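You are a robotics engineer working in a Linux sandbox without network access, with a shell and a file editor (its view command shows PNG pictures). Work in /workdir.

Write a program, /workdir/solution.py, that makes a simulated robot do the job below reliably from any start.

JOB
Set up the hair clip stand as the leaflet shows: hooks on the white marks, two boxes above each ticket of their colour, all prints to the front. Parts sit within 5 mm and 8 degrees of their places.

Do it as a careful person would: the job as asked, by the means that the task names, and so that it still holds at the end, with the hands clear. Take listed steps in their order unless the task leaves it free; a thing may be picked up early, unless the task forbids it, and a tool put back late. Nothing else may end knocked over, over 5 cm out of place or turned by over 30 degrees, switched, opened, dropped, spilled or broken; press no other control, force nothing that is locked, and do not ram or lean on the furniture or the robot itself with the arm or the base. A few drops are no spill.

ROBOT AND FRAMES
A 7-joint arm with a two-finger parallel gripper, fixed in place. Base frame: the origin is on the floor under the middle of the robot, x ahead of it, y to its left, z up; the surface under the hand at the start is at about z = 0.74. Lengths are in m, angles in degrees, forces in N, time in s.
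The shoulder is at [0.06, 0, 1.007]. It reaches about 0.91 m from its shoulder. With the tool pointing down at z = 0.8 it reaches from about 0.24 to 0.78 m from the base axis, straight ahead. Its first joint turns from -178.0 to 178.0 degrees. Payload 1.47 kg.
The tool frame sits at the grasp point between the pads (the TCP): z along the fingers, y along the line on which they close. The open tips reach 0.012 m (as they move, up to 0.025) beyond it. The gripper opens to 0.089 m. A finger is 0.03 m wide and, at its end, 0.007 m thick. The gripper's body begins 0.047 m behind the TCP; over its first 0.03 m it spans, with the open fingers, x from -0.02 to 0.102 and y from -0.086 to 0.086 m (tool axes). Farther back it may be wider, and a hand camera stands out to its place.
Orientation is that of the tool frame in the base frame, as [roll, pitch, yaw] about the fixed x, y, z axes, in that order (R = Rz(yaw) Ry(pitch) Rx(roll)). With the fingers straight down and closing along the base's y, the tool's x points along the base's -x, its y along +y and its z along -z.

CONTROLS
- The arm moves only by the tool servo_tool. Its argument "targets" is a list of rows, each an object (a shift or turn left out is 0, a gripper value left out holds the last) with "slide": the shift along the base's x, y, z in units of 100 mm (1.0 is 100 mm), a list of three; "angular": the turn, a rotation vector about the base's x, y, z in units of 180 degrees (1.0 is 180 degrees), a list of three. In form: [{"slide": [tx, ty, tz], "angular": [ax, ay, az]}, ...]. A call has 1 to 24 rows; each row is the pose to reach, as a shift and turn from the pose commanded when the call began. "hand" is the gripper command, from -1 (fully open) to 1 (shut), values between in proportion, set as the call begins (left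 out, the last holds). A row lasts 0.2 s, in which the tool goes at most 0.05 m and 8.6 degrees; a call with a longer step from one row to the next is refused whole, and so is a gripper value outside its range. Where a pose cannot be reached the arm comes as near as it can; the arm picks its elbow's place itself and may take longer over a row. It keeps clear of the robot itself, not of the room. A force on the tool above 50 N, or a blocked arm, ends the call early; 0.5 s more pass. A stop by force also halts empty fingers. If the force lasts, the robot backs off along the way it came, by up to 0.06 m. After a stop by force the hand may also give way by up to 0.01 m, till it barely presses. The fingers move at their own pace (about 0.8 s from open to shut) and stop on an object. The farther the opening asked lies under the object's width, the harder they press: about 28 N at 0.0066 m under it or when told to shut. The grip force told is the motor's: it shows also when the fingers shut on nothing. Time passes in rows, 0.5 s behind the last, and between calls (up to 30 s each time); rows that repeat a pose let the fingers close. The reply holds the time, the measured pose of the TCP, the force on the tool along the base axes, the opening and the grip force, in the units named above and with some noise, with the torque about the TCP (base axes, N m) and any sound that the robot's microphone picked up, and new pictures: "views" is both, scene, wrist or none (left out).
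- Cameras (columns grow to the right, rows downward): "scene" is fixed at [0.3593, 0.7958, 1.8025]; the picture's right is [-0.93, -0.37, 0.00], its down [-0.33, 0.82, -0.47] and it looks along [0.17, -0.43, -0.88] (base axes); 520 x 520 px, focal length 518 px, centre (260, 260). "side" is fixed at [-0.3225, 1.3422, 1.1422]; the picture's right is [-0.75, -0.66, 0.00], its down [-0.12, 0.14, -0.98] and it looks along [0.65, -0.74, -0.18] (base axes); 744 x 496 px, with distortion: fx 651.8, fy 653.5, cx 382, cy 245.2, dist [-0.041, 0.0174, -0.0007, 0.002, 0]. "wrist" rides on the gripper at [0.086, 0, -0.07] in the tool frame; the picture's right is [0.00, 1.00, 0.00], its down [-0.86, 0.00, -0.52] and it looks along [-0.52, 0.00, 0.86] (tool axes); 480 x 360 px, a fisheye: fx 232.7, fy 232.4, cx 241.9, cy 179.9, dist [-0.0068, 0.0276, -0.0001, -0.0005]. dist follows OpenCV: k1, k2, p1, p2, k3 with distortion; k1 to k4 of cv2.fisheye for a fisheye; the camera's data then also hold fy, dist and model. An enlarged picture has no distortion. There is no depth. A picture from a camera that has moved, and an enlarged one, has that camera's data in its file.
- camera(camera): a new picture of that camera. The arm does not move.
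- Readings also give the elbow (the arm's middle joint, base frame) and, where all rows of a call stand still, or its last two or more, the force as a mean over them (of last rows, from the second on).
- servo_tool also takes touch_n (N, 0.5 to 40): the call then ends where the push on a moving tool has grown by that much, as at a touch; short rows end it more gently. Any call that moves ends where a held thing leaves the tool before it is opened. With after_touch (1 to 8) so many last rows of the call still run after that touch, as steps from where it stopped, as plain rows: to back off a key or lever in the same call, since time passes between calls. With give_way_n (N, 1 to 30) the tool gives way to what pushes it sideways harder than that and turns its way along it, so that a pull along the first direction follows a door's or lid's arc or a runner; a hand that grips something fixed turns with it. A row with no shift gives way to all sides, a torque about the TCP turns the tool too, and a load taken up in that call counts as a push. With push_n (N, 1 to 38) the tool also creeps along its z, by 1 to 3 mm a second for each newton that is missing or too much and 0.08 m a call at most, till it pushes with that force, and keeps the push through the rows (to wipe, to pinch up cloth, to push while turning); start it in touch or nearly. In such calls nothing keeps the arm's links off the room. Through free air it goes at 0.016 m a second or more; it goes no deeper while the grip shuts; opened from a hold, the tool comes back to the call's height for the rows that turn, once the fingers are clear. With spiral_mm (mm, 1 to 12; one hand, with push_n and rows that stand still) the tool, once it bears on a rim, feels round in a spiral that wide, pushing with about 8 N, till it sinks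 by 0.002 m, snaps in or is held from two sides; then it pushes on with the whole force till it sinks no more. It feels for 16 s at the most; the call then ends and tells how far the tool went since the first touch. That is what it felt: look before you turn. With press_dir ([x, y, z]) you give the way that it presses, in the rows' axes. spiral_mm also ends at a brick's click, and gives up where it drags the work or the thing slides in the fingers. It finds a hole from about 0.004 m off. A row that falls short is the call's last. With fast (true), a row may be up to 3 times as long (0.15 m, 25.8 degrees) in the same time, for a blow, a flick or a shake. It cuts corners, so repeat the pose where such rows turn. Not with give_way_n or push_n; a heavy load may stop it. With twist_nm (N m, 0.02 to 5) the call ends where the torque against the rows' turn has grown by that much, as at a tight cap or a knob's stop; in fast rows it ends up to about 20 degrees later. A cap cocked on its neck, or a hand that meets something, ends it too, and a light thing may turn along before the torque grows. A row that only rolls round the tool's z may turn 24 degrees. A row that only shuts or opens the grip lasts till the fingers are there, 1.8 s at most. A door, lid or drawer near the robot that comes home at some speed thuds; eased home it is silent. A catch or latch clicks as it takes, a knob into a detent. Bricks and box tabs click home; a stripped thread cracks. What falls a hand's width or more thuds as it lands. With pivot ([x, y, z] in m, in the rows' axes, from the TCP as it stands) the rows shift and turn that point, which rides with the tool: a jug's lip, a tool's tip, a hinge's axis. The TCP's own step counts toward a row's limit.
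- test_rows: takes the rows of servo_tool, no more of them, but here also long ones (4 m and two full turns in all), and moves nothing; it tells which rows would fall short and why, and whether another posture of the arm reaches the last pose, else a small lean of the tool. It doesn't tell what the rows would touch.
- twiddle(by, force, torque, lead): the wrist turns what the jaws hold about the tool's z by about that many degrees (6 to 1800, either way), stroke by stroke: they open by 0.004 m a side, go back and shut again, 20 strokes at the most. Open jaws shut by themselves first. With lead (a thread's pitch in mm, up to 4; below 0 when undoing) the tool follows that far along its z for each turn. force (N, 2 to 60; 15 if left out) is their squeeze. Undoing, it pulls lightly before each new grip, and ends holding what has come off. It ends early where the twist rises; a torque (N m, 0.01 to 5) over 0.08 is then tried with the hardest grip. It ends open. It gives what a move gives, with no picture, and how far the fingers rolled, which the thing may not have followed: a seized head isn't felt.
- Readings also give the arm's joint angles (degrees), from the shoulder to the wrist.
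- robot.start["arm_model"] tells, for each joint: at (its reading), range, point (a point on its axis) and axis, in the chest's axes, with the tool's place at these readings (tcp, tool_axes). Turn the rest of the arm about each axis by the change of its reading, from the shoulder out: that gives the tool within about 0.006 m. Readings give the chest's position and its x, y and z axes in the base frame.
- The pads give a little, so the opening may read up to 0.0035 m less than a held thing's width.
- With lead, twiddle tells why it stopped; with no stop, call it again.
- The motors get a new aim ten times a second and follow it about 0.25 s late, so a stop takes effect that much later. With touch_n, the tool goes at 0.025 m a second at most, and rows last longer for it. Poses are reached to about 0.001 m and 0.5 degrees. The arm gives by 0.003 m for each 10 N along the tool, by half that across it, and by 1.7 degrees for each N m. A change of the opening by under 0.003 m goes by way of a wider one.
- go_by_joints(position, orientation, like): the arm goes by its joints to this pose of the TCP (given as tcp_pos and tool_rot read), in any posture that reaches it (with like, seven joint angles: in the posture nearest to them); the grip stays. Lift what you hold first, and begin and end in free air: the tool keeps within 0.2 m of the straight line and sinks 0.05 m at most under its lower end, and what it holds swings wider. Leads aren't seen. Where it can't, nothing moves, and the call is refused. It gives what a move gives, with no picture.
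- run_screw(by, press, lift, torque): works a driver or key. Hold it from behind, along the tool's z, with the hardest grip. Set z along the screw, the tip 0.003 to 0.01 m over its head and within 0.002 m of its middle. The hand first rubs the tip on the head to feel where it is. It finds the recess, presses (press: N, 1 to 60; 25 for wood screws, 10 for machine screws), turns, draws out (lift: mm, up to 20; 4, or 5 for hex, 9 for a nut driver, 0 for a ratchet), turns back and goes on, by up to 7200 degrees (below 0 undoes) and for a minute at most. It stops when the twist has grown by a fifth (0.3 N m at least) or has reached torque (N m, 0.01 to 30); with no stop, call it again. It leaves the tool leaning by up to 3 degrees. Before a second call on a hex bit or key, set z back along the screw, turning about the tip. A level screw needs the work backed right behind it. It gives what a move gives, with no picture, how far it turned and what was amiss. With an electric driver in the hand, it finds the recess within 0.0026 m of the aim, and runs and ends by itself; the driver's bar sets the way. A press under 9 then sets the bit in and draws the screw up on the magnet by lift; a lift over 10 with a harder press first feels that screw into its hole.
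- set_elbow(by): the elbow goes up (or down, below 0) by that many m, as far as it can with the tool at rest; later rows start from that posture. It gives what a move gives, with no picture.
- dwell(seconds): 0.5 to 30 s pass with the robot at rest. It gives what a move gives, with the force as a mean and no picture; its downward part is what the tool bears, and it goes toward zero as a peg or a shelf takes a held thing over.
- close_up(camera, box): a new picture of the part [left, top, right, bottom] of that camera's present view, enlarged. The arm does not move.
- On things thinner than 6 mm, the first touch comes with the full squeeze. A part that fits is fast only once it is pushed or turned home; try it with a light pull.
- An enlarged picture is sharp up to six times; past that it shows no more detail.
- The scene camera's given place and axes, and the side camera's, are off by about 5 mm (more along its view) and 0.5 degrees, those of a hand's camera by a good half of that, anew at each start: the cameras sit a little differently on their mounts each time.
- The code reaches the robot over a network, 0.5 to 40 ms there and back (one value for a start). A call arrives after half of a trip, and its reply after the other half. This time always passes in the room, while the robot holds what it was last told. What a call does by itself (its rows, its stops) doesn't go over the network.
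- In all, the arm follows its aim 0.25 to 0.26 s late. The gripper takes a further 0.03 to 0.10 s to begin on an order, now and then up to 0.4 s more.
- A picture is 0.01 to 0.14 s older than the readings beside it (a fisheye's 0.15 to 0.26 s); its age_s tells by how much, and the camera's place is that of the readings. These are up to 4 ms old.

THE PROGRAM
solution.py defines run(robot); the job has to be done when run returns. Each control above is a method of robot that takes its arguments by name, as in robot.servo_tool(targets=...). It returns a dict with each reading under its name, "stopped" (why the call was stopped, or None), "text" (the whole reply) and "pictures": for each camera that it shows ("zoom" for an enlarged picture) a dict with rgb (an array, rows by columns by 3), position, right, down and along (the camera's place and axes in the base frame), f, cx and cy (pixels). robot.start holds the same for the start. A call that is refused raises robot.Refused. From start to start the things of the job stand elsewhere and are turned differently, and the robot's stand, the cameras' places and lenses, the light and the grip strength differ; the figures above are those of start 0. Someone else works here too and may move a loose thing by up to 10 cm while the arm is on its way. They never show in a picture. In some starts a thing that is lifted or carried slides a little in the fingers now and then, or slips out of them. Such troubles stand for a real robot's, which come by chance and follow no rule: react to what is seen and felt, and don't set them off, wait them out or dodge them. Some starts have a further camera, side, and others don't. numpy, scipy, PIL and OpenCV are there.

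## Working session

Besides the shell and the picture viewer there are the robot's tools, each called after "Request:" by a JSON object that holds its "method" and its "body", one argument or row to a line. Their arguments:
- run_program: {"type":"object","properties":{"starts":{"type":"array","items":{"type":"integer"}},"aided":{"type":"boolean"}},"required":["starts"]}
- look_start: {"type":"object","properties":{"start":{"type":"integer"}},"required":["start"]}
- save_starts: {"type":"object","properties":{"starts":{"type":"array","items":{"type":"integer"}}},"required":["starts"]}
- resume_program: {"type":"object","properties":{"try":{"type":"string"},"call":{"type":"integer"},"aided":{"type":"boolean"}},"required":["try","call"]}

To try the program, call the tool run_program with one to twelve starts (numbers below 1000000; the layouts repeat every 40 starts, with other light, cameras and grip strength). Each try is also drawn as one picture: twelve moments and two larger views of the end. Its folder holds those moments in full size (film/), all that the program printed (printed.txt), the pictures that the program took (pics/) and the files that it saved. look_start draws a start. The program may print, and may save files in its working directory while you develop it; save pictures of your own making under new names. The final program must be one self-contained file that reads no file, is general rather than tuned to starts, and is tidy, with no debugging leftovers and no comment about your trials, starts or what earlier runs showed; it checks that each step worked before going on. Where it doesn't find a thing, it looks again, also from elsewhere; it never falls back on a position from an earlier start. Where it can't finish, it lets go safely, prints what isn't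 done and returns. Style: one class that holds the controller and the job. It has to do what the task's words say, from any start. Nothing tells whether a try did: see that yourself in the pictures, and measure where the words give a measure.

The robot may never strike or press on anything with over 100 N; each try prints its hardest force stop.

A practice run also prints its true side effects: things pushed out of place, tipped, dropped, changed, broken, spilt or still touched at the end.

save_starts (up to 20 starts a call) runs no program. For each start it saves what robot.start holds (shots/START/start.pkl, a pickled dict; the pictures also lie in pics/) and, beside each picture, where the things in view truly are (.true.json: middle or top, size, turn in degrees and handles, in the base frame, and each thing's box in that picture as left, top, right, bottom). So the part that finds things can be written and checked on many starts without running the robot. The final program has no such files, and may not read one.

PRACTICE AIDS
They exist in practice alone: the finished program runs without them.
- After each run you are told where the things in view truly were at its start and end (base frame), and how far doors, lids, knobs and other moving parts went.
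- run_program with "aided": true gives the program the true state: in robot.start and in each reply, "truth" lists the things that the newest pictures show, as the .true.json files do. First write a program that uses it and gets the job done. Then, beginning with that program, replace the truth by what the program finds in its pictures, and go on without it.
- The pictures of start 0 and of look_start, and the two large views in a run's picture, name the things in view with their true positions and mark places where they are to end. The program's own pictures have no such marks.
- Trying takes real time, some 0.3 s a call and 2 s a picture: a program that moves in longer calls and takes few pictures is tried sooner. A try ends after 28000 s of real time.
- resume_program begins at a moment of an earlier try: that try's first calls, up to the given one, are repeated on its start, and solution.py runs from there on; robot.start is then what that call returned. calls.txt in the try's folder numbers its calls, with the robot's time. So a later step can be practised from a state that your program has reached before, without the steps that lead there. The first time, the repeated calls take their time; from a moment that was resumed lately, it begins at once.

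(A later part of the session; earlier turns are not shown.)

```bash
cd /workdir; cat src/g_job.py
```

```text
# ---------------------------------------------------------------- the controller and the job

class HairClipStand:
    """Drives the arm, keeps track of the parts on the table, and does the leaflet's steps.

    A step that goes wrong raises RuntimeError, and is tried again from a new look.
    """

    def __init__(self, robot):
        self.robot, self.arm = robot, read_arm(robot.start)
        self.note(robot.start)
        self.aim = self.tool
        self.camera_on_tool = invert(self.tool) @ read_view(robot.start['pictures']['wrist']).given
        self.mount_error = np.eye(4)
        self.table_rgb = self.table = self.bare = self.free_radius = self.stand = None
        self.step = self.in_work = self.held = self.held_width = self.hold = None
        self.parts, self.steps = [], []

    # ------------------------------------------------------------ moving

    def note(self, reply):
        self.tool = shift(*np.multiply(reply['tcp_pos'], 1000)) @ turn('xyz', reply['tool_rot'])
        self.joints, self.opening = np.array(reply['joint angles']), reply['opening'] * 1000
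        return reply

    def moved(self, reply):
        """Takes in a move's readings and makes sure that a held part is still there."""
        self.note(reply)
        if self.held:
            self.held.came_from, self.held.pose = self.held.pose, self.tool @ invert(self.hold)
            if self.opening < 0.5 * self.held_width:
                self.aim, lost, self.held = self.tool, self.held, None
                raise RuntimeError(f'the {lost.kind} slipped out of the fingers')
        return reply['stopped']

    def jump(self, pose, joints, splits=3):
        """Goes to a pose in free air by the joints, which also ends closest to it; if refused, in shorter moves."""
        try:
            reply = self.robot.go_by_joints(
                position=list(pose[:3, 3] / 1000), like=list(joints),
                orientation=list(Rotation.from_matrix(pose[:3, :3]).as_euler('xyz', degrees=True)))
        except self.robot.Refused as refusal:
            if not splits:
                raise RuntimeError(f'a move was refused: {refusal}') from refusal
            halfway = (self.joints + joints) / 2
            self.jump(forward(self.arm, halfway[None])[0][0], halfway, splits - 1)
            return self.jump(pose, joints, splits - 1)
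        self.aim = pose
        if self.moved(reply) or difference(self.tool, pose)[0] > 6:
            self.aim = self.tool
            raise RuntimeError('a move through free air was stopped')

    def slide(self, poses, touch=None, pace=15.0):
        """Follows straight lines through the poses; with touch (N), tells whether a touch ended it."""
        start, path = self.aim, [self.aim]
        for pose in poses:
            distance, angle = difference(path[-1], pose)
            count, origin = max(1, int(np.ceil(max(distance / pace, angle / 5)))), path[-1]
            path += [blend(origin, pose, k / count) for k in range(1, count + 1)]
        rows = [{'slide': list((pose[:3, 3] - start[:3, 3]) / 100),
                 'angular': list(to_step(pose @ invert(start))[3:] / np.pi)} for pose in path[1:25]]
        reply = self.robot.servo_tool(targets=rows, **({'touch_n': touch} if touch else {}))
        self.aim = path[len(rows)]
        if self.moved(reply):
            passed = [blend(a, b, share) for a, b in zip(path, path[1:]) for share in np.linspace(0, 1, 30)]
            self.aim = min(passed, key=lambda pose: np.linalg.norm(pose[:3, 3] - self.tool[:3, 3]))
            if not touch:
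                raise RuntimeError('the hand met something on its way')
            return True
        return self.slide(path[25:], touch, pace) if len(path) > 25 else False

    def trim(self):
        """Takes out what the arm has left between its aim and its place."""
        for _ in range(2):
            miss = self.aim[:3, 3] - self.tool[:3, 3]
            if not 0.7 < np.linalg.norm(miss) < 5:
                break
            self.moved(self.robot.servo_tool(targets=[{'slide': list(0.8 * miss / 100)}] * 2))

    def line_up(self, pose):
        """Comes to a nearby pose in free air as exactly as the arm can."""
        (joints,), (strain,) = inverse(self.arm, pose[None], self.joints[None])
        if np.isinf(strain) or difference(self.tool, pose)[1] > 20:
            raise RuntimeError('the hand cannot be lined up')
        self.jump(pose, joints)
        self.trim()

    def set_opening(self, opening):
        hand = float(np.clip(1 - opening / 44.5, -1, 1))
        self.note(self.robot.servo_tool(targets=[{}], hand=hand))

    def obstacles(self, but=None):
        """The table, the robot's own column and every part that is not in the hand."""
        x, y, z = self.arm.shoulder
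        room = solids(np.eye(4), [block(-1500, 1500, -1500, 1500, TABLE_Z - 100, TABLE_Z),
                                  block(x - 80, x + 80, y - 80, y + 80, TABLE_Z, z + 70)])
        others = [solids(part.pose, part.shape.body) for part in self.parts if part not in (but, self.held)]
        return tuple(map(np.concatenate, zip(room, *others)))

    def leeway(self, joints):
        """Tool poses for rows of joint angles, and the least gap of hand, load and arm at each."""
        poses, obstacles = forward(self.arm, joints)[0], self.obstacles()
        gaps = np.minimum(clearance(poses, hand_blocks(self.opening), obstacles),
                          arm_clearance(self.arm, joints, obstacles))
        if self.held:
            gaps = np.minimum(gaps, clearance(poses @ invert(self.hold), self.held.shape.body, obstacles))
        return poses, gaps

    def way_margin(self, stops):
        """The least ratio of room left to room needed, on a way by the joints through these postures."""
        weights = np.array([1, 1, 1, 1, 0.4, 0.4, 0.25]) / 1.2
        joints = np.concatenate([np.linspace(a, b, int(np.abs((b - a) * weights).max()) + 2)
                                 for a, b in zip(stops, stops[1:])])
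        poses, gaps = self.leeway(joints)
        needed = np.full(len(gaps), 35.0)
        for end in (0, -1):
            away = np.linalg.norm(poses[:, :3, 3] - poses[end, :3, 3], axis=1)
            needed = np.minimum(needed, 0.7 * max(gaps[end], 4) + 0.15 * away)
        return (gaps / needed).min()

    def raised(self, joints, height):
        """A posture with the tool lifted to a height, and drawn in as far as the reach asks."""
        pose = forward(self.arm, joints[None])[0][0]
        inward = unit((self.arm.shoulder - pose[:3, 3]) * [1, 1, 0])
        options = np.array([shift(*inward * pull + [0, 0, max(0, height - pose[2, 3])]) @ pose
                            for pull in (0, 25, 50, 100, 150, 200, 250)])
        found, strain = inverse(self.arm, options, np.tile(joints, (len(options), 1)))
        usable = np.isfinite(strain) & (np.abs(found - joints).max(1) < 90)
        return found[usable.argmax()] if usable.any() else joints

    def clearest(self, ways):
        """The first of the ways that has room enough, else the one that has the most, with its margin."""
        best = None, -np.inf
        for way in ways:
            best = max(best, (way, self.way_margin(way)), key=lambda choice: choice[1])
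            if best[1] >= 1:
                break
        return best

    def lead_out(self, joints):
        """A posture near this one, back along the tool or to a side, from which the way up is free."""
        pose = forward(self.arm, joints[None])[0][0]
        offsets = [-distance * pose[:3, 2] for distance in (60, 120, 180)]
        offsets += [apply(turn('z', heading), [distance, 0, 10]) for distance in (60, 130) for heading in range(0, 360, 45)]
        poses = np.array([shift(*offset) @ pose for offset in offsets])
        found, strain = inverse(self.arm, poses, np.tile(joints, (len(poses), 1)))
        stops = [joints, *found[np.isfinite(strain)]]
        return self.clearest([joints, stop, self.raised(stop, TABLE_Z + 380)] for stop in stops)[0][1]

    def ways_between(self, start, end):
        """Ways from one posture to another, from the straight one to ever higher ones."""
        yield [start, end]
        for height in TABLE_Z + np.array([160, 220, 280, 340, 400, 460]):
            up, over = self.raised(start, height), self.raised(end, height)
            yield from ([start, up, end], [start, over, end], [start, up, over, end])

    def ways_to(self, joints):
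        """Ways to a posture: plain ones, then ones that first get out from under things, and in under them last."""
        yield from self.ways_between(self.joints, joints)
        for way in self.ways_between(self.lead_out(self.joints), self.lead_out(joints)):
            yield [self.joints, *way, joints]

    def lift_clear(self):
        """Rises gently from between things, as long as that brings nothing nearer."""
        for _ in range(4):
            poses = np.array([shift(z=z) @ self.aim for z in (0, 10, 20)])
            _, gaps = self.leeway(inverse(self.arm, poses, np.tile(self.joints, (3, 1)))[0])
            if gaps[0] > 8 or gaps.min() < gaps[0] - 1 or self.slide(poses[-1:], touch=4):
                break

    def travel(self, pose, joints):
        """Goes to a pose by the lowest way that keeps clear of everything known."""
        self.lift_clear()
        way, margin = self.clearest(self.ways_to(joints))
        if margin < 0.3:
            raise RuntimeError('there is no clear way')
        stops = []
        for a, b in zip(way, way[1:]):
            stops += list(np.linspace(a, b, int(np.ceil(np.abs(b - a)[:6].max() / 75 - 0.01)) + 1)[1:])
        for stop in stops[:-1]:
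            self.jump(forward(self.arm, stop[None])[0][0], stop)
        self.jump(pose, joints)

    # ------------------------------------------------------------ looking

    def wrist_view(self, picture):
        view = read_view(picture)
        view.camera, view.tool, view.opening = view.given @ self.mount_error, self.tool, self.opening
        return view

    def look(self):
        """A picture from the hand, once the arm has come to rest."""
        reply = self.robot.servo_tool(targets=[{}], views='wrist')
        self.moved(reply)
        return self.wrist_view(reply['pictures']['wrist'])

    def zoom(self, view, points, margin=12.0):
        """An enlarged picture of the points in the view just taken."""
        pixels, size = project(view, points), np.array(view.rgb.shape[1::-1])
        half = np.clip(np.ptp(pixels, axis=0).max() / 2 + margin, 40, 120)
        centre = np.clip((pixels.min(0) + pixels.max(0)) / 2, half, size - half)
        reply = self.robot.close_up(camera='wrist', box=[float(edge) for edge in np.r_[centre - half, centre + half]])
        return self.wrist_view(reply['pictures']['zoom'])

    def look_at(self, target, heading, tilt, distance):
        """Looks at a point from as nearly as it can the given way: heading and tilt of the line of sight."""
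        options = list(itertools.product((0, -25, 25, -50, 50, 180), (0, -12, -24, 10), range(0, 360, 45), (1, 1.25)))
        sights = np.array([turn('z', heading + swing) @ turn('y', -tilt - nod) @ DOWN for swing, nod, _, _ in options])
        poses = np.array([shift(*target) @ sight @ turn('z', 90 + roll) @ shift(z=-distance * scale)
                          for sight, (_, _, roll, scale) in zip(sights, options)]) @ invert(self.camera_on_tool)
        lean = np.degrees(np.arccos(np.clip(-poses[:, 2, 2], -1, 1)))
        costs = (np.degrees(np.arccos(np.clip(sights[:, :3, 2] @ sights[0, :3, 2], -1, 1))) / 6 + lean / 25
                 + [4 * (scale - 1) for *_, scale in options])
        wrists = poses[:, :3, 3] - 150 * poses[:, :3, 2]
        indoors = on_table(wrists, self.table, 70) | (np.linalg.norm((wrists - self.arm.shoulder)[:, :2], axis=1) < 500)
        poses, costs = poses[indoors & (lean < 65)], costs[indoors & (lean < 65)]
        joints, strain = postures(self.arm, poses)
        costs += strain + np.abs(joints - self.joints).max(1) / 150
        costs[self.leeway(joints)[1] < 25] = np.inf
        if not np.isfinite(costs).any():
            raise RuntimeError('there is no place to look from')
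        self.travel(poses[costs.argmin()], joints[costs.argmin()])
        return self.look()

    def heading_of(self, point):
        return np.degrees(np.arctan2(*(point - self.arm.shoulder)[1::-1]))

    def read_colours(self, views, covered=()):
        for view in views:
            if not hasattr(view, 'colours'):
                view.colours = colour_maps(view.rgb, self.table_rgb)
            view.open = open_pixels(view, covered)

    def others(self, part):
        return [other for other in self.parts if other is not part]

    def of_kind(self, *kinds):
        return [part for part in self.parts if part.kind in kinds]

    def loose(self, kind, colour):
        return [part for part in self.of_kind(kind) if part.colour == colour and not part.mounted]

    def look_closely(self, part):
        """A picture of a part from where the hand is, and an enlarged one."""
        view = self.look()
        return [view, self.zoom(view, apply(part.pose, part.shape.points))]

    def look_around(self, target, distance, tilt=22, swings=(70, 180, -70)):
        """Pictures of a place from several sides."""
        return [self.look_at(target, self.heading_of(target) + swing, tilt, distance) for swing in swings]

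    def refit(self, part, views, slack, least=0.55, **options):
        """Fits a part to the views, and tells whether it is about where it was taken to be."""
        before = part.pose
        fit_edges([part], views, slack, self.others(part), **options)
        if part.support < least:
            part.pose = before
        elif part is self.stand:
            pose, part.pose = part.pose, before
            self.shift_stand(pose)
        return part.support >= least

    def turn_to_print(self, part, views):
        """Turns a part's model round if the views show its print on the other side; tells if it did."""
        wrong = print_evidence(views, part, self.parts) < -0.06
        if wrong:
            part.pose = part.pose @ turn('z', 180)
        return wrong

    # ------------------------------------------------------------ finding the parts

    def find(self, views, kind, colour=None, wanted=1, centre=None, radius=None):
        """The best few places of a kind of part, over the whole table or, from close views, about a centre."""
        close = centre is not None and kind in HOLDERS
        if centre is None:
            centre, radius = (self.table.min(0) + self.table.max(0)) / 2, np.ptp(self.table, axis=0).max() / 2
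        taken = [part for part in self.parts if HOLDERS.get(kind) != part.kind and HOLDERS.get(part.kind) != kind
                 and not part.mounted and part is not self.held]

        def allowed(places):
            free = on_table(places, self.table, -40 if kind == 'leaflet' else -10)
            return free & (distance_to(places + [0, 0, 5], bodies_of(taken)).min(-1) > 4) if taken else free
< truncated lines 283-539 >
...g and placing

    def hover(self, part, route, spare):
        """Brings the open hand over a part, as a fresh look shows it, and returns the plan for its grasp."""
        for _ in range(4):
            plan, before = self.plan(part, route, self.pick_options(part, spare)), part.pose
            if not plan:
                raise RuntimeError(f'there is no way to grip the {part.kind}')
            self.set_opening(plan.opening)
            self.travel(part.pose @ plan.reach @ shift(z=-BACK_OFF), plan.joints)
            views = self.look_closely(part)
            seen = self.refit(part, views, LEVEL) or self.refit(part, views, LEVEL, reaches=WIDE_REACHES)
            if part.kind == 'sign':
                # From above the sign shows only its edge, which tells too little of where its ends are.
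                seen &= difference(before, part.pose)[0] < 7
                part.pose = part.pose @ shift(x=(invert(part.pose) @ before)[0, 3])
            if not seen:
                raise RuntimeError(f'the {part.kind} is not where it was')
            if difference(before, part.pose)[0] < 5 and (part.mounted or not self.turn_to_print(part, views)):
                return plan
        raise RuntimeError(f'the {part.kind} could not be measured')

    def pick(self, part, route, spare=False):
        """Grips a part in a way that suits the route, and lifts it."""
        plan = self.hover(part, route, spare)
        pose = part.pose @ plan.reach
        self.line_up(pose @ shift(z=-30))
        if self.slide([pose], touch=5) and difference(self.tool, pose)[0] > 2:
            raise RuntimeError(f'the fingers met something beside the {part.kind}')
        self.trim()
        self.set_opening(0)
        if not -4.5 < self.opening - plan.width < 3:
            raise RuntimeError(f'the fingers did not close on the {part.kind}')
        miss = (invert(self.aim) @ self.tool)[:3, 3] * [1, 0, 1]
        part.lay, lift = part.pose, self.lift_for(part)
        self.held, self.held_width, self.hold = part, plan.width, plan.hold @ shift(*miss)
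        self.slide([shift(z=lift) @ self.aim], pace=12)

    def carry(self, route, above=0.0):
        """Takes the held part to the beginning of a route, or to a height above that."""
        (cost,), (joints,) = self.rate_route(self.held, self.hold[None], self.held_width, route)
        if not np.isfinite(cost):
            raise RuntimeError(f'the {self.held.kind} cannot be placed as it is held')
        pose = route[0] @ self.hold
        if above:
            joints = self.raised(joints, pose[2, 3] + above)
            pose = forward(self.arm, joints[None])[0][0]
        self.travel(pose, joints)

    def measure_held(self):
        """Finds out whether the held part has slid or turned between the pads; returns the pictures."""
        part, across, views = self.held, self.tool[:3, 1], self.look_closely(self.held)
        level = unit(np.cross(across, [0, 0, 1]) + 1e-3 * self.tool[:3, 0])
        axes = np.transpose([level, across, np.cross(level, across)])
        fits = []
        for drop, part.pose in [(drop, shift(z=-drop) @ part.pose) for drop in DROPS[part.kind]]:
            fit_edges([part], views, HELD[part.kind], self.others(part), axes=axes)
            fits.append((part.support - drop / 200, part.pose))
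            if part.support > 0.72:
                break
        merit, part.pose = max(fits, key=lambda fit: fit[0])
        if merit < 0.5 and not self.refit(part, views, SLIPPED[part.kind], 0.45, axes=axes, reaches=WIDE_REACHES):
            raise RuntimeError(f'the {part.kind} has shifted too far in the fingers')
        self.hold = invert(part.pose) @ self.tool
        return views

    def bring(self, step):
        """Takes the held part to the stand in two stages, looking at both after each."""
        for _ in range(3):
            self.carry(route_for(step, self.stand), above=130)
            views = self.measure_held()[:1]
            if self.turn_to_print(self.held, views):
                self.hold = invert(self.held.pose) @ self.tool
                continue
            if self.refit(self.stand, views, LEVEL):
                self.carry(route_for(step, self.stand))
                if self.refit(self.stand, self.measure_held(), LEVEL):
                    return
            self.find_stand()
        raise RuntimeError('the stand could not be measured')

    def insert(self, route):
        """Takes the held part along a route into its place, feeling to the sides if it catches."""
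        kind = self.held.kind
        for nudge in NUDGES[kind]:
            poses = [shift(*route[-1][:3, :3] @ nudge) @ pose @ self.hold for pose in route]
            if kind == 'box':
                poses[3:] = [pose @ self.hold for pose in route[3:]]
            self.line_up(poses[1])
            self.slide(poses[2:-1] + [shift(z=-1.5) @ poses[-1]], touch=4 if kind == 'box' else 7, pace=5)
            if difference(self.tool, poses[-1])[0] < NEAR_ENOUGH[kind]:
                return
            self.slide(poses[1:2], pace=5)
        self.slide(poses[:1], pace=5)
        raise RuntimeError(f'the {kind} did not go in')

    def release(self):
        self.held = None
        self.set_opening(self.held_width + 2 * RELEASE_GAP)
        self.slide([self.aim @ shift(z=-BACK_OFF)], pace=12)

    def set_down(self, route):
        """Lowers the held part at the end of a route, till it rests or the fingers all but touch, and lets go."""
        self.carry(route)
        self.line_up(route[1] @ self.hold)
        pose = route[-1] @ self.hold
        room, = clearance([pose], hand_blocks(self.held_width + 2 * RELEASE_GAP), self.obstacles())
        self.slide([shift(z=-min(room - 1, 2 * SET_DOWN_GAP)) @ pose], touch=4, pace=5)
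        self.release()

    def put_aside(self):
        """Sets the held part down wherever that can be done as it is held."""
        for route in self.resting_routes(self.held):
            if np.isfinite(self.rate_route(self.held, self.hold[None], self.held_width, route)[0][0]):
                return self.set_down(route)
        raise RuntimeError(f'there is no place to set the {self.held.kind} down')

    def let_go(self):
        """Lowers the held part where it is till it rests on something, and opens the hand."""
        self.slide([shift(z=TABLE_Z - self.aim[2, 3]) @ self.aim], touch=3, pace=8)
        self.release()

    def regrip(self, part, route):
        """Moves a part that cannot be taken along the route as it lies to where it can, or else is easiest to grip."""
        start, options, choices = part.pose, list(self.pick_options(part, spare=True)), []
        asides = (aside for aside in self.resting_routes(part) if options and self.plan(part, aside, options))
        for aside in itertools.islice(asides, 16):
            part.pose = shift(z=-SET_DOWN_GAP) @ aside[-1]
            further = list(self.pick_options(part))
            helps, part.pose = bool(further and self.plan(part, route, further)), start
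            choices.append((np.inf if helps else sum(len(batch.chosen) for batch in further), aside))
            if helps:
                break
        if not choices:
            raise RuntimeError(f'there is no way to grip the {part.kind}')
        _, aside = max(choices, key=lambda choice: choice[0])
        self.pick(part, aside, spare=True)
        self.set_down(aside)

    # ------------------------------------------------------------ the job

    def choose(self, step, route):
        """The loose part to use for a step: one that went astray, else the easiest to take."""
        parts, choices = self.loose(step.kind, step.colour), []
        for part in [part for part in parts if part.astray] or parts:
            for part.pose in [part.pose @ symmetry for symmetry in SYMMETRIES.get(part.kind, [np.eye(4)])]:
                choices.append((getattr(self.plan(part, route), 'cost', np.inf), -part.pose[2, 2], part, part.pose))
        if not choices:
            raise RuntimeError(f'no {step.kind} was found')
        *_, part, part.pose = min(choices, key=lambda choice: choice[:2])
        return part

    def mount(self, step):
        """Fetches a loose part for a step and puts it in its place."""
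        route = route_for(step, self.stand)
        for _ in range(4):
            self.search(step)
            part = self.in_work = self.choose(step, route)
            if self.plan(part, route):
                break
            self.regrip(part, route)
            self.forget_part()
        else:
            raise RuntimeError(f'the {step.kind} could not be set right')
        self.pick(part, route)
        self.bring(step)
        # From here on, even a part that slips may drop into its place; the inspection will tell.
        part.mounted, step.part = True, part
        self.insert(route_for(step, self.stand))
        self.release()

    def adjust(self, step):
        """Shifts a part that is on the stand, but not quite in its place."""
        part, seat = step.part, self.stand.pose @ seat_of(step, self.stand)
        if part.kind != 'box' and misfit(step, self.stand)[1] > 4:
            part.mounted, part.astray, step.part = False, True, None
            return self.mount(step)
        if part.kind == 'hook':
            seat = shift(*seat[:3, 3] - part.pose[:3, 3]) @ part.pose
        route = [shift(z=3) @ seat, seat]
        self.in_work = part
        self.pick(part, route)
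        try:
            self.slide(route[:1] @ self.hold, touch=7, pace=4)
            self.trim()
            self.slide(route[1:] @ self.hold, touch=7, pace=4)
        finally:
            self.release()

    def locate_mounted(self, step, views):
        """Fits a step's part to the views, and tells whether it is on the stand."""
        part, fits = step.part, []
        for number, part.pose in enumerate(likely_poses(step, self.stand)):
            fit_edges([part], views, MOUNTED[part.kind], self.others(part), axes=self.stand.pose[:3, :3],
                      reaches=(4, 3, 2, 1.5, 1, 1))
            if number == 0 and part.support > 0.75:
                return True
            colour = colour_support(views[::2], part, self.parts) - 0.6 if part.kind == 'box' else 0
            if all(apart(part, other, 12) for other in self.of_kind(part.kind) if other is not part):
                fits.append((part.support + colour - 0.01 * number, part.pose))
        merit, part.pose = max(fits, key=lambda fit: fit[0], default=(0, part.pose))
        return merit > 0.55

    def inspect(self):
        """Measures what is on the stand, and strikes out the steps whose part is gone.

        Hooks and boxes show best from the stand's ends, the bar and the sign from its front.
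        """
        hooked = any(step.part for step in self.steps if step.kind == 'hook')
        steps = [step for step in self.steps if step.part and not (step.kind == 'bar' and hooked)]
        for _ in range(2):
            target, views = apply(self.stand.pose, [0, np.mean(ROWS), 150]), []
            swings = [0, 90, 180] if any(step.kind in ('bar', 'sign') for step in steps) else [0, 180]
            for swing in swings[::1 if (self.tool[:3, 3] - target) @ self.stand.pose[:3, 0] < 0 else -1]:
                views.append(self.look_at(target, yaw_of(self.stand.pose) + swing, 36, 280))
                views.append(self.zoom(views[-1], apply(self.stand.pose, INSPECTED)))
            if self.refit(self.stand, views, LEVEL):
                break
            self.find_stand()
        else:
            raise RuntimeError('the stand could not be measured')
        self.read_colours(views[::2])
        for step in steps:
            if (step.base and not step.base.part) or not self.locate_mounted(step, views):
                print(f'the {step.name} is not on the stand')
                self.parts.remove(step.part)
                step.part, step.trail = None, [middle_of(step.part)]
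        if hooked and not any(step.part for step in self.steps if step.kind == 'hook'):
            self.inspect()

    def forget_part(self):
        """Notes where the part in work was last, or was being carried, so that it is looked for there."""
        part, self.in_work = self.in_work, None
        ends = middle_of(part), apply(part.came_from, part.shape.middle)
        self.step.trail = list(np.linspace(*ends, 2 + int(np.linalg.norm(np.subtract(*ends)) / 250)))
        self.parts.remove(part)

    def free_hand(self):
        """Gets the hand empty and away from the part in work."""
        if self.held:
            self.held.mounted, self.step.part = False, None
            self.put_aside()
        elif self.in_work:
            self.set_opening(max(self.opening, 30))
            self.slide([self.aim @ shift(z=-BACK_OFF)], touch=6)

    def recover(self):
        """Frees the hand after a mishap; a loose part that was in work has to be found anew."""
        for action in (self.free_hand, self.free_hand, self.let_go):
            try:
                action()
            except RuntimeError as trouble:
                print(trouble)
            if not self.held:
                break
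        if self.in_work and not self.in_work.mounted and not self.held:
            self.forget_part()

    def attempt(self, action, *arguments):
        """Does an action, and clears up after it if it goes wrong."""
        try:
            action(*arguments)
        except RuntimeError as trouble:
            print(trouble)
            self.recover()
        self.in_work = None

    def next_step(self):
        """The first step that needs work and has tries left; none once a part cannot be mounted."""
        for step in self.steps:
            if not step.part:
                return step if step.tries < 6 else None
            along, up, turned = misfit(step, self.stand)
            hemmed = any(other.part for other in self.steps if step in (other.base, other.behind))
            askew = turned > 6.5 if step.kind == 'box' else up > 4
            slid = step.kind in ('hook', 'box') and abs(along) > (3.5 if hemmed else 2.2)
            if step.tries < 6 and (askew or slid):
                return step

    def run(self):
        for radius, height in SWEEPS:
            if not self.steps:
                self.attempt(self.survey, radius, height)
        while not self.held and self.next_step():
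            self.step = self.next_step()
            self.step.tries += 1
            self.attempt(self.adjust if self.step.part else self.mount, self.step)
            self.attempt(self.inspect)
        self.report()

    def report(self):
        if not self.steps:
            print('Nothing is done: the stand was not found.')
        for step in self.steps:
            along, up, turned = misfit(step, self.stand) if step.part else [np.inf] * 3
            if np.hypot(along, up) > 5 or turned > 8:
                print(f'Not done: the {step.name} is not in its place.')
```

```bash
cd /workdir; sed -n 280,545p src/g_job.py
```

```text
        def allowed(places):
            free = on_table(places, self.table, -40 if kind == 'leaflet' else -10)
            return free & (distance_to(places + [0, 0, 5], bodies_of(taken)).min(-1) > 4) if taken else free

        found = [part for rest in RESTS.get(kind, [np.eye(4)])
                 for part in candidates(views, kind, colour, rest, centre, radius, allowed, 2 + 2 * wanted)]
        for part in found:
            fit_edges([part], views, LOOSE if close else STANDING, self.parts if close else self.of_kind('stand'))
        best = []
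        for part in sorted(found, key=lambda part: -part.score - part.support):
            least_support, least_merit = SURE[kind] if close else (0, 0.9)
            sure = part.support > least_support and part.score + part.support > least_merit
            if sure and all(apart(part, other) for other in best + self.of_kind(kind)):
                best.append(part)
        for part in best[:wanted]:
            if kind in ('box', 'sign', 'leaflet') and part.pose[:2, 1] @ (part.pose[:3, 3] - self.arm.shoulder)[:2] < 0:
                part.pose = part.pose @ turn('z', 180)
        return best[:wanted]

    def find_fallen(self, views, kind, colour, centre, guesses):
        """The likeliest place, if there is any, of a part that rests any way up on the things known."""
        obstacles = self.obstacles()
        found = tumbled(views, kind, colour, centre, self.table, obstacles)
        found += [part for part in guesses if part.colour == colour]
        for part in found:
            part.astray = True
            fit_edges([part], views, TUMBLED, self.parts)
        found = [part for part in found if -7 < clearance([part.pose], part.shape.body, obstacles)[0] < 5
                 and part.support > 0.45 and all(apart(part, other) for other in self.of_kind(kind))]
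        return sorted(found, key=lambda part: -part.support - 0.15 * part.score)[:1]

    def sweep(self, radius, height):
        """Pictures of the whole table from an arc high above it."""
        scene = read_view(self.robot.start['pictures']['scene'])
        green = table_pixels(scene.rgb)
        self.table_rgb = np.median(scene.rgb[green], axis=0)
        rays = np.c_[(np.argwhere(green)[::20, ::-1] - scene.centre) / scene.focal, np.ones(green.sum())[::20]]
        rays = rays @ scene.camera[:3, :3].T
        points = scene.camera[:3, 3] + rays * (TABLE_Z - scene.camera[2, 3]) / rays[:, 2:]
        right, left = np.percentile([self.heading_of(point) for point in points], [2, 98])
        views = []
        for heading in np.linspace(left - 10, right + 10, 5):
            pose = (shift(*self.arm.shoulder[:2]) @ turn('z', heading) @ shift(radius, 0, TABLE_Z + height)
                    @ turn('y', -35) @ turn('z', 180) @ DOWN)
            self.travel(pose, postures(self.arm, [pose])[0][0])
            views.append(self.look())
        self.table_rgb = np.median(np.concatenate([view.rgb[table_pixels(view.rgb)] for view in views]), axis=0)
        return views

    def survey(self, radius, height):
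        """Finds the things on the table, measures the stand, and lists the steps by its tickets."""
        views = self.sweep(radius, height)
        self.parts = []
        self.read_colours(views)
        self.bare, self.free_radius = bare_table(views)
        self.table = cv2.convexHull(self.bare[:, :2].astype(np.float32))[:, 0]
        for kind in ('stand', 'leaflet'):
            self.parts += self.find(views, kind)
            self.read_colours(views, self.parts)
        if not self.of_kind('stand'):
            raise RuntimeError('the stand was not found')
        self.stand, = self.of_kind('stand')
        self.study_stand(views)
        tickets = self.read_tickets()
        for kind in ('carton', 'hook holder', 'sign'):
            self.parts += self.find(views, kind)
        for sign in self.of_kind('sign'):
            self.parts += self.find(views, 'sign holder', centre=middle_of(sign), radius=130)
        for kind in ('bar holder', 'bar'):
            self.parts += self.find(views, kind)
        for kind in ('box', 'sign', 'hook'):
            for part in self.of_kind(HOLDERS[kind]) or self.of_kind(kind):
                self.take_stock(middle_of(part), kind)
        self.steps = list_steps(tickets)

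    def take_stock(self, place, kind):
        """Looks closely round a place, and there finds anew the loose parts of a kind, and their holder.

        If any are missing, it looks again from lower down, also for parts that have fallen over.
        """
        target, distance = np.r_[place[:2], TABLE_Z + 25], 240 if kind == 'hook' else 310
        views = self.look_around(target, distance)
        known, fallen = self.parts, []
        self.parts = [part for part in known if part.mounted or part.kind not in (kind, HOLDERS[kind])
                      or np.linalg.norm((middle_of(part) - place)[:2]) > 170]
        for again in (False, True):
            self.read_colours(views, self.of_kind('stand', 'leaflet'))
            if not self.of_kind(HOLDERS[kind]):
                self.parts += (self.find(views, HOLDERS[kind], centre=place, radius=200)
                               or [part for part in known if part.kind == HOLDERS[kind]])
            for colour in self.missing(kind):
                self.parts += self.find(views, kind, colour, self.missing(kind)[colour], place, 200)
            fallen = [part for colour in self.missing(kind)
                      for part in self.find_fallen(views, kind, colour, place, fallen)]
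            if again or not self.missing(kind):
                self.parts += [part for part in fallen if part.support > SURE[kind][0]]
                break
            views += self.look_around(middle_of(fallen[0]) if fallen else target, distance, 42, (-90, 0, 90, 180))
        for part in self.of_kind(kind):
            if not part.mounted:
                self.stand_in_carton(part, views)
                self.turn_to_print(part, views)

    def stand_in_carton(self, part, views):
        """Sets a box that seems to stand in the carton level on its floor, where the views agree with that."""
        for carton in self.of_kind('carton') if part.kind == 'box' else []:
            before, place = part.pose, invert(carton.pose) @ part.pose
            if place[2, 2] > 0.99 and inside(place[None, :3, 3], carton.shape.blocks, 6).any():
                support, _ = edge_support(part, views, self.parts)
                part.pose = shift(*before[:2, 3], TABLE_Z) @ turn('z', yaw_of(before)) @ RESTS['box'][0]
                if not self.refit(part, views, LEVEL, max(0.5, support - 0.12)):
                    part.pose = before

    def missing(self, kind):
        """How many parts of a kind have yet to be found, by colour."""
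        return STOCK[kind] - Counter(part.colour for part in self.of_kind(kind))

    def search(self, step):
        """Looks for a step's part where it may have got lost, then at its holder, the stand and all over the table."""
        places = step.trail + [middle_of(part) for part in self.of_kind(HOLDERS[step.kind]) + [self.stand]]
        places += [apply(shift(*self.arm.shoulder) @ turn('z', heading), [radius, 0, 0])
                   for radius, stride in ((450, 30), (700, 20)) for heading in range(-180, 180, stride)]
        places = np.array(places) * [1, 1, 0]
        for place in spread_out(places[on_table(places, self.table, -60)], 130):
            if self.missing(step.kind)[step.colour]:
                self.take_stock(place, step.kind)

    def find_stand(self):
        """Finds the stand near its last place, and takes what is on it along."""
        stand = self.stand
        views = self.look_around(apply(stand.pose, [0, 0, 70]), 420)
        self.read_colours(views, self.of_kind('leaflet'))
        known, self.parts = self.parts, self.of_kind('leaflet')
        found = self.find(views, 'stand', centre=middle_of(stand), radius=160)
        self.parts = known
        if not found:
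            raise RuntimeError('the stand was not found')
        self.shift_stand(found[0].pose)

    def shift_stand(self, pose):
        change = pose @ invert(self.stand.pose)
        for part in self.parts:
            if part.mounted or part is self.stand:
                part.pose = change @ part.pose

    def study_stand(self, far_views):
        """Measures the stand, and with it the hand camera's true place."""
        target, front = apply(self.stand.pose, [0, 0, 70]), yaw_of(self.stand.pose) + 90
        swings = sorted((0, 90, 180, 270), key=lambda swing: (self.heading_of(target) - front - swing) % 360)
        views = [self.look_at(target, front + swing, 30, 330) for swing in swings]
        error = fit_edges([self.stand], views + far_views, [10, 10, 1, 0.05, 0.05, 5],
                          mount_slack=[3, 3, 4, 0.4, 0.4, 0.4], reaches=(8, 6, 4, 3, 2, 1.5, 1, 1, 1))
        if min(edge_support(self.stand, [view], [self.stand])[0] for view in views) < 0.6:
            raise RuntimeError('the stand could not be measured')
        self.mount_error = self.mount_error @ error

    def read_tickets(self):
        """The colour of the ticket under each mark."""
        view = self.look_at(apply(self.stand.pose, [0, -72, 25]), yaw_of(self.stand.pose) + 90, 40, 230)
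        self.read_colours([view])
        if not self.refit(self.stand, [view], LEVEL):
            raise RuntimeError('the stand is not where it was')

        def match(x, colour):
            pixels = project(view, apply(self.stand.pose, patch(x - 26, x + 26, -75.3, 24, 31)))
            return sample(view.colours[colour], pixels[None]).mean()

        order = max(itertools.permutations(BOX_COLOURS), key=lambda colours: sum(map(match, MARKS, colours)))
        return dict(zip(MARKS, order))

    # ------------------------------------------------------------ planning a grasp

    def rate(self, poses, hand, obstacles):
        """For rows of tool poses close to each other, a cost by their gaps and strain, and the first postures."""
        gaps = clearance(poses.reshape(-1, 4, 4), hand, obstacles, 8).reshape(poses.shape[:2])
        costs, first = gap_costs(gaps.min(1) + (GRASP_ERROR if self.held else 0)), np.zeros((len(poses), 7))
        clear = np.isfinite(costs)
        if clear.any():
            first[clear], strain = postures(self.arm, poses[clear, 0])
            for column in range(poses.shape[1]):
                joints, more = inverse(self.arm, poses[clear, column], first[clear])
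                usable = (np.abs(joints - first[clear]).max(1) < 60) & (arm_clearance(self.arm, joints, obstacles) > 5)
                strain = np.where(usable, np.maximum(strain, more), np.inf)
            costs[clear] += strain + lean_costs(poses[clear, 0])
        return costs, first

    def rate_route(self, part, holds, width, route):
        """Costs and first postures for taking a part along a route with these holds, and letting go."""
        poses = [pose @ holds for pose in route] + [route[-1] @ holds @ shift(z=-back) for back in (25, BACK_OFF)]
        hand = hand_blocks(width + 2 * RELEASE_GAP, 2 * RELEASE_GAP)
        return self.rate(np.stack(poses, 1), hand, self.obstacles(but=part))

    def lift_for(self, part):
        """How far a part is first lifted straight up: out of its holder or off its ground, never into what is above."""
        if part.mounted:
            return 3
        heights = np.arange(10, (LIFTS[part.kind] if part.pose[2, 2] > 0.95 else 30) + 1, 10)
        gaps = clearance([shift(z=z) @ part.pose for z in heights], part.shape.body, self.obstacles(but=part))
        nearing = (np.diff(gaps) < -1.5) & (gaps[1:] < 15)
        return heights[nearing.argmax() if nearing.any() else -1]

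    def pick_options(self, part, spare=False):
        """Batches of the grips with which the hand can go down to a part, close on it alone and lift it."""
        batches, others, lift = [], self.obstacles(but=part), self.lift_for(part)
        for grips in GRIPS[part.kind] + SPARE_GRIPS[part.kind] * spare:
            picks = part.pose @ grips.reaches
            wrists = np.linalg.norm(picks[:, :3, 3] - 150 * picks[:, :3, 2] - self.arm.shoulder, axis=1)
            least = grips.costs + lean_costs(picks)
            order = np.argsort(least)
            order = order[(picks[order, 2, 2] < -0.45) & (wrists[order] < 745)]
            batches += [(least[order[i]], grips, order[i:i + 150]) for i in range(0, len(order), 150)]
        for least, grips, batch in sorted(batches, key=lambda batch: batch[0]):
            closing = hand_blocks(grips.opening, grips.opening - grips.width)
            costs = grips.costs[batch] + gap_costs(clearance(part.pose @ grips.reaches[batch], closing, others, 8))
            batch, costs = batch[np.isfinite(costs)], costs[np.isfinite(costs)]
            if not len(batch):
                continue
            picks = part.pose @ grips.reaches[batch]
            stops = [picks @ shift(z=-back) for back in (BACK_OFF, 30, 12, 0)]
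            stops += [shift(z=share * lift) @ picks for share in (0.4, 1)]
            more, joints = self.rate(np.stack(stops, 1), hand_blocks(grips.opening), self.obstacles())
            usable = np.isfinite(more)
            if usable.any():
                yield Record(least=least, grips=grips, chosen=batch[usable], costs=(costs + more)[usable],
                             joints=joints[usable])

    def plan(self, part, route, options=None):
        """The best grip with which the part can be both picked up and taken along the route."""
        best = None
        for batch in options or self.pick_options(part):
            if best and best.cost < batch.least:
                break
            grips = batch.grips
            costs = batch.costs + self.rate_route(part, grips.holds[batch.chosen], grips.width, route)[0]
            i = costs.argmin()
            if costs[i] < (best.cost if best else np.inf):
                best = Record(cost=costs[i], width=grips.width, opening=grips.opening, joints=batch.joints[i],
                              hold=grips.holds[batch.chosen[i]], reach=grips.reaches[batch.chosen[i]])
        return best

    def resting_routes(self, part):
        """Routes to roomy places nearby for setting a part down: upright if it can be, at last as it is."""
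        heights = np.array([60, 25, SET_DOWN_GAP])
        if part.kind == 'sign':
            for holder, yaw in itertools.product(self.of_kind('sign holder'), (0, 180)):
                yield [shift(z=z) @ holder.pose @ turn('z', yaw) @ RESTS['sign'][0] for z in heights]
        reach = np.linalg.norm((self.bare - self.arm.shoulder)[:, :2], axis=1)
        costs = np.linalg.norm(self.bare - middle_of(part), axis=1) / 6 - np.minimum(self.free_radius, 150)
        usable = (self.free_radius > 35) & (reach > 300) & (reach < 680) & on_table(self.bare, self.table, 70)
        spots, around = spread_out(self.bare[usable][np.argsort(costs[usable])], 70), bodies_of(self.others(part))
        for rest in SET_DOWN[part.kind] + [part.lay if part is self.held else part.pose]:
            lowest = apply(rest, part.shape.points)[:, 2].min()
            rest = shift(*-apply(rest, part.shape.middle)[:2], -lowest) @ rest
            places = (shift(*spot) @ turn('z', yaw) @ rest for spot in spots for yaw in range(0, 360, 45))
            roomy = (place for place in places if clearance([place], part.shape.body, around)[0] > 25
                     and on_table(apply(place, part.shape.points), self.table, 35).all())
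            for place in itertools.islice(roomy, 56):
                yield [shift(z=z) @ place for z in heights]

    # ------------------------------------------------------------ picking and placing

    def hover(self, part, route, spare):
        """Brings the open hand over a part, as a fresh look shows it, and returns the plan for its grasp."""
        for _ in range(4):
            plan, before = self.plan(part, route, self.pick_options(part, spare)), part.pose
            if not plan:
```

```bash
cd /workdir; cat src/f_grips.py src/b_shapes.py src/z_run.py
```

```text
# ---------------------------------------------------------------- grips and routes

DOWN = turn('y', 180)
CLOSING = {'x': turn('z', 90) @ DOWN, 'y': DOWN, 'z': turn('x', 90) @ DOWN}


def make_grips(axis, face, gap, xs, ys, zs, pitches, rolls=(0,), cost=0.0):
    """Ways to pinch the block `face` of a part along one of its axes, with a cost for each.

    `hold` is the tool's pose in the held part. `reach` is its pose before the fingers close:
    with a roll, they stand askew and tip the part into line as they shut.
    """
    width = np.ptp(face[:, 'xyz'.index(axis)])
    tip = fingertip(width)
    pad = np.array(list(itertools.product(np.arange(-14, 15, 2.0), [0], tip - np.arange(1, 36, 2.0))))
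    holds, reaches, costs = [], [], []
    for point, pitch in itertools.product(itertools.product(xs, ys, zs), pitches):
        hold = shift(*point) @ CLOSING[axis] @ turn('y', pitch) @ shift(z=5 - tip)
        touching = apply(hold, pad)[inside(apply(hold, pad), face[None])[:, 0]]
        if len(touching) < 12:
            continue
        off_middle = np.linalg.norm((touching.mean(0) - face.mean(0))[:2])
        for roll, flip in itertools.product(rolls, (np.eye(4), turn('z', 180))):
            holds.append(hold @ flip)
            reaches.append(shift(*point) @ turn('x', roll) @ shift(*np.negative(point)) @ holds[-1])
            costs.append(cost + 100 / len(touching) + off_middle / 15 + abs(roll) / 5 + bool(roll))
    return Record(width=width, opening=width + 2 * gap, holds=np.array(holds), reaches=np.array(reaches),
                  costs=np.array(costs))


def all_round(grips, ends):
    """Grips made for a rod along y, spun round it in steps and set on the rod between these ends."""
    _, run, rise = ends[0] - ends[1]
    frame = shift(*ends.mean(0)) @ turn('x', np.degrees(np.arctan2(rise, run)))
    spins = np.array([frame @ turn('y', angle) for angle in range(0, 360, 15)])[:, None]
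    return Record(width=grips.width, opening=grips.opening, costs=np.tile(grips.costs, len(spins)),
                  holds=np.concatenate(spins @ grips.holds), reaches=np.concatenate(spins @ grips.reaches))


def gap_costs(gaps):
    """What it costs to pass things by so few mm."""
    return np.where(gaps > 1.2, 1.5 * np.maximum(0, 6 / np.maximum(gaps, 1) - 1), np.inf)


def lean_costs(poses):
    """What it costs to hold the tool other than straight down."""
    return 1.5 * np.arccos(np.clip(-poses[:, 2, 2], -1, 1)) ** 1.2


def both_ways(*values):
    return sorted({sign * value for value in values for sign in (1, -1)}, key=abs)


BAR, CLIP = block(-135, 135, -4, 4, -11, 11), block(-13, 13, -7.8, 7.8, -26, 0)
BOX, SIGN = block(-28, 28, -8, 8, 0, 72), block(-135, 135, -2, 2, 0, 62)
SHANK = block(-1.75, 1.75, -35, 35, -1.75, 1.75)
PITCHES, ANY_PITCH, ROLLS = both_ways(0, 10, 20, 30, 40, 50), range(0, 360, 10), range(-42, 43, 7)
GRIPS = {
    'bar': [make_grips('y', BAR, 7, both_ways(0, 20, 40), [0], (-3, 0, 3, 6, 9), PITCHES[:9], ROLLS),
            make_grips('z', BAR, 4.5, both_ways(0, 20, 40), both_ways(3, 4, 5, 6.5, 8, 10, 12), [0],
                       [side + pitch for side in (0, 180) for pitch in PITCHES[:7]], both_ways(0, 12), cost=2)],
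    'hook': [make_grips('y', CLIP, 5.5, both_ways(0, 4, 8), [0], (-9, -6, -3), PITCHES),
             make_grips('y', CLIP, 4, both_ways(3, 7, 11), [0], (-8, -4, 0), both_ways(50, 60, 70), cost=2)],
    'box': [make_grips('x', BOX, 6, [0], both_ways(0, 3, 6, 9, 12), (50, 58, 64, 69), PITCHES),
            make_grips('x', BOX, 6, [0], both_ways(5, 7, 9, 11), (42, 54), both_ways(40, 50, 60, 70), cost=2)],
    'sign': [make_grips('y', SIGN, 8, both_ways(0, 20, 40), [0], (34, 44, 50), PITCHES)],
}
# Further grips, good enough for turning a part over or for fetching it nearer.
SPARE_GRIPS = {
    'bar': [make_grips('y', BAR, 7, both_ways(80, 115), [0], (-3, 0, 3, 6, 9), PITCHES, ROLLS)],
    'hook': [make_grips('y', CLIP, 4, both_ways(0, 5, 9, 13), [0], (0, -4, -9, -16, -22, -26), ANY_PITCH, cost=2),
             make_grips('x', CLIP, 4, [0], both_ways(0, 4, 8), (0, -4, -9, -16, -22, -26), ANY_PITCH, cost=3),
             all_round(make_grips('x', SHANK, 7, [0], (-20, 0, 14), (-1, 2), both_ways(0, 20, 40)), ROD[:2])],
    'box': [make_grips('x', BOX, 6, [0], both_ways(0, 3, 5, 7, 9), (20, 36, 54), ANY_PITCH, cost=2),
            make_grips('y', BOX, 6, both_ways(0, 12, 22), [0], (12, 36, 60), ANY_PITCH, cost=2)],
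    'sign': [],
}
RELEASE_GAP = 4.0
GRASP_ERROR = 1.0  # how much nearer than planned the hand may pass things, once it holds a part
SET_DOWN_GAP = 6.0
BACK_OFF = 60.0
LIFTS = {'bar': 80, 'hook': 60, 'box': 110, 'sign': 70}
BAR_SEAT = shift(0, 30.3, 161)
HOOK_SEAT = shift(z=15)
SIGN_SEAT = shift(0, 55.2, 200)
ROWS = (-7.2, -30.2)
HOLE_PLAY = 4.2
SETTLING = 1.0  # how far a box slides down its rod as it is let go
INSPECTED = list(itertools.product((-110, 110), (-60, 45), (120, 180)))
APPROACHES = {'bar': ((-12, 65), (-2, 26), (0, 24)), 'hook': ((0, 48), (0, 32)), 'sign': ((0, 48), (0, 30))}
NUDGES = dict.fromkeys(APPROACHES, [(0, y, 0) for y in both_ways(0, 1.2, 2.4)])
NUDGES['box'] = [(0, 0, 0), (0, 0, -3), (0, 0, 3), (3, 0, 0), (-3, 0, 0)]
# A part that stops this near its place holds there by itself.
NEAR_ENOUGH = {'bar': 12, 'hook': 8, 'box': 8, 'sign': 16}


def list_steps(tickets):
    """The leaflet's steps, in their order; each knows the step that carries its part, and the one behind it."""
    def step(name, kind, base=None, behind=None, colour=None, **place):
        return Record(name=name, kind=kind, base=base, behind=behind, colour=colour, part=None, trail=[], tries=0,
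                      **place)

    bar = step('bar', 'bar')
    hooks = [step(f'hook over the {tickets[x]} ticket', 'hook', bar, x=x) for x in sorted(MARKS, key=abs)]
    rear = [step(f'rear {tickets[hook.x]} box', 'box', hook, None, tickets[hook.x], y=ROWS[0]) for hook in hooks]
    front = [step(f'front {box.colour} box', 'box', box.base, box, box.colour, y=ROWS[1]) for box in rear]
    return [bar, *hooks, *rear, *front, step('sign', 'sign')]


def seat_of(step, stand):
    """Where a step's part belongs, in the stand's frame."""
    if step.kind in ('bar', 'sign'):
        return BAR_SEAT if step.kind == 'bar' else SIGN_SEAT
    if step.kind == 'hook':
        bar = apply(invert(stand.pose), step.base.part.pose[:3, 3])
        return shift(bar[0] / 2 + step.x, bar[1], BAR_SEAT[2, 3]) @ HOOK_SEAT
    return on_rod(step, stand, step.y) @ shift(z=-HOLE_PLAY)


def on_rod(step, stand, y):
    """A box's pose in the stand's frame with its hole centred on its hook's rod, or ahead of it."""
    rod = apply(invert(stand.pose) @ step.base.part.pose, ROD)[::-1]
    return shift(np.interp(y, rod[:, 1], rod[:, 0]), y, np.interp(y, rod[:, 1], rod[:, 2]) - HOLE_Z)


def route_for(step, stand):
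    """The poses that a step's part passes through: waiting, lined up, on its way, and in its place."""
    seat = seat_of(step, stand)
    if step.kind == 'box':
        seat = shift(y=-SETTLING) @ seat
        bend, tip = apply(invert(stand.pose) @ step.base.part.pose, ROD)[1:, 1]
        stops = [on_rod(step, stand, y) for y in (tip - 38, tip - 8, tip, bend, seat[1, 3])]
    else:
        stops = [shift(0, y, z) @ seat for y, z in APPROACHES[step.kind]]
    return [stand.pose @ stop for stop in stops + [seat]]


def likely_poses(step, stand):
    """Where a mounted part may be found: a long one may be in at one end only, a hanging one may have slid."""
    seat = stand.pose @ seat_of(step, stand)
    if step.kind in ('bar', 'sign'):
        return [seat] + [seat @ shift(z=9.5) @ turn('y', tilt) for tilt in both_ways(4)]
    along = stand.pose[:3, 0 if step.kind == 'hook' else 1]
    offsets = both_ways(0, 6, 12, 18, 24) + [-30, -36, -42, -48] * (step.kind == 'box')
    return [shift(*offset * along) @ blend(step.part.pose, seat, 0.25) for offset in offsets]


def misfit(step, stand):
    """How far a step's part is from its place: along what carries it and upward (mm), and turned (degrees)."""
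    seat, pose = seat_of(step, stand), invert(stand.pose) @ step.part.pose
    mark = np.zeros(3) if step.kind == 'hook' else step.part.shape.middle
    offset = apply(pose, mark) - apply(seat, mark)
    return offset[1 if step.kind == 'box' else 0], offset[2], difference(pose, seat)[1]


# ---------------------------------------------------------------- shapes

def fingertip(opening):
    """How far the fingertips reach beyond the TCP."""
    return np.sqrt(55 ** 2 - (opening / 2 - 9) ** 2) - 30


def hand_blocks(opening, stroke=0.0):
    """The gripper and its camera in the tool frame, with the room that the fingers sweep in a stroke."""
    pad, inner, tip = opening / 2, (opening - stroke) / 2, fingertip(opening - stroke)
    blocks = [block(-22, 22, -56, 56, -77, -47), block(-40, 40, -56, 56, -175, -77),
              block(-58, -25, -25, 25, -130, -75), block(68, 104, -17, 17, -98, -48),
              block(40, 85, -10, 10, -150, -88)]
    for side in (-1, 1):
        blocks += [block(-15, 15, side * inner, side * (pad + 7.5), tip - 12, tip),
                   block(-16, 16, side * inner, side * (pad + 12), tip - 38, tip - 12),
                   block(-18, 18, side * inner, side * (pad + 21), tip - 50, tip - 38),
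                   block(-14, 14, side * inner, side * (pad + 42), -95, tip - 50)]
    return np.array(blocks)


def inside(points, blocks, margin=0.0):
    """For each point and block, whether the point lies in the block."""
    return ((points[:, None] > blocks[:, 0] - margin) & (points[:, None] < blocks[:, 1] + margin)).all(2)


def make_shape(painted, mirror=(), lines=(), rods=(), unseen=()):
    """A part's model: coloured blocks, and points along the edges that a picture can show.

    mirror lists blocks that are there on both sides of x = 0, rods are (from, to, radius),
    and unseen blocks count for collisions only.
    """
    painted = list(painted) + [(colour, np.sort(b * [side, 1, 1], axis=0)) for colour, b in mirror for side in (-1, 1)]
    blocks = np.array([b for _, b in painted])
    segments = [(a, b, 0, 'line') for a, b in lines]
    segments += [(a, b, side * radius, 'rod') for a, b, radius in rods for side in (-1, 1)]
    for corners in blocks:
        corners = np.array(list(itertools.product(*corners.T)))
        segments += [(corners[i], corners[i | bit], 0, 'block') for i in range(8) for bit in (1, 2, 4) if not i & bit]
    edges = []
    for a, b, radius, sort in segments:
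        span = np.subtract(b, a, dtype=float)
        count = int(np.ceil(1.5 * np.sqrt(np.linalg.norm(span))))
        points = a + (np.arange(count)[:, None] + 0.5) / count * span
        if sort == 'block':
            across = 0.3 * np.eye(3)[span == 0]
            filled = sum(inside(points + np.dot(signs, across), blocks).any(1).astype(int)
                         for signs in itertools.product((-1, 1), repeat=2))
            points = points[(filled % 2 == 1) & (np.linalg.norm(span) > 2.5)]
        edges += [np.r_[point, unit(span), radius, sort == 'line' and a[1] == b[1]] for point in points]
    edges, body = np.array(edges), np.array(list(blocks) + list(unseen))
    middle = (edges[:, :3].min(0) + edges[:, :3].max(0)) / 2
    return Record(blocks=blocks, colours=[colour for colour, _ in painted], body=body, rods=rods,
                  middle=middle, points=edges[:, :3], tangents=edges[:, 3:6], radii=edges[:, 6],
                  on_face=edges[:, 7] > 0)


def ring(radius, y, z):
    points = [(radius * np.cos(a), y, z + radius * np.sin(a)) for a in np.linspace(0, 2 * np.pi, 17)]
    return list(zip(points, points[1:]))


def band(x):
    corners = [(x, -4, -11), (x, -4, 11), (x, 4, 11), (x, 4, -11)]
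    return list(zip(corners, corners[1:] + corners[:1]))


NUMBERS = itertools.count()
MARKS = (-85.0, 0.0, 85.0)
ROD = np.array([(0, -8, -22.8), (0, -78.2, -13.8), (0, -88.8, -9.5)])
HOLE_Z = 88.2

# Every part's front is its -y side. The bar's origin is its middle, a hook's the top of
# its clip, and every other part's the middle of its foot.
SHAPES = {
    'stand': make_shape(
        [('white', block(-150, 150, -70, 75, 0, 10)), ('red', block(-150, 150, -75, -70, 0, 35.7))],
        mirror=[('white', b) for b in (
            block(122.5, 143.2, 34.8, 65.7, 10, 200), block(122.5, 143.2, 46.2, 52.6, 200, 219.5),
            block(122.5, 143.2, 57.8, 65.7, 200, 219.5), block(136.6, 143.2, 52.6, 57.8, 200, 219.5),
            block(122.5, 143.2, 20.4, 34.8, 142.3, 150), block(122.5, 143.2, 20.4, 25.8, 150, 168),
            block(136.6, 143.2, 25.8, 34.8, 150, 168))]),
    'bar': make_shape(
        [('white', block(-4, 4, -4, 4, -11, 11))],
        mirror=[('black', block(4, 81, -4, 4, -11, 11)), ('white', block(81, 89, -4, 4, -11, 11)),
                ('black', block(89, 135, -4, 4, -11, 11))],
        lines=[line for x in MARKS for side in (-4, 4) for line in band(x + side)]),
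    'hook': make_shape(
        [('white', block(-13, 13, -7.8, 7.8, -4, 0)), (None, block(-13, 13, -7.8, -4.2, -28.2, -4)),
         (None, block(-13, 13, 4.2, 7.8, -26.2, -4))],
        rods=[(a, b, 1.75) for a, b in zip(ROD, ROD[1:])],
        unseen=[block(-2, 2, -28, -8, -24, -18), block(-2, 2, -60, -28, -21.5, -14), block(-2, 2, -90, -60, -17.5, -8.5)]),
    'box': make_shape([('own', block(-28, 28, -8, 8, 0, 72)), ('own', block(-28, 28, -1, 1, 72, 100.8))],
                      lines=ring(6.1, -1, HOLE_Z) + ring(6.1, 1, HOLE_Z)),
    'sign': make_shape([('sign', block(-135, 135, -2, 2, 0, 62))]),
    'bar holder': make_shape([('brown', block(-141, 141, -18.5, 18.5, 0, 10))]),
    'hook holder': make_shape([('brown', block(-85, 85, -50, 30, 0, 8)), (None, block(-85, 85, -4, 4, 8, 45))]),
    'carton': make_shape([('brown', block(-33.5, 33.5, -133, 133, 0, 32))]),
    'sign holder': make_shape([('brown', block(-141, 141, -16.5, 16.5, 0, 20))]),
    'leaflet': make_shape([('white', block(-220, 220, -15, 15, 0, 4))],
                          unseen=[block(-230, 230, 21 * k - 22, 150, 0, 47 * (k + 1)) for k in range(6)]),
}


def new_part(kind, pose, colour=None):
    return Record(number=next(NUMBERS), kind=kind, shape=SHAPES[kind], pose=pose, colour=colour,
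                  mounted=False, astray=False, came_from=pose)


def middle_of(part):
    return apply(part.pose, part.shape.middle)




def run(robot):
    HairClipStand(robot).run()
```

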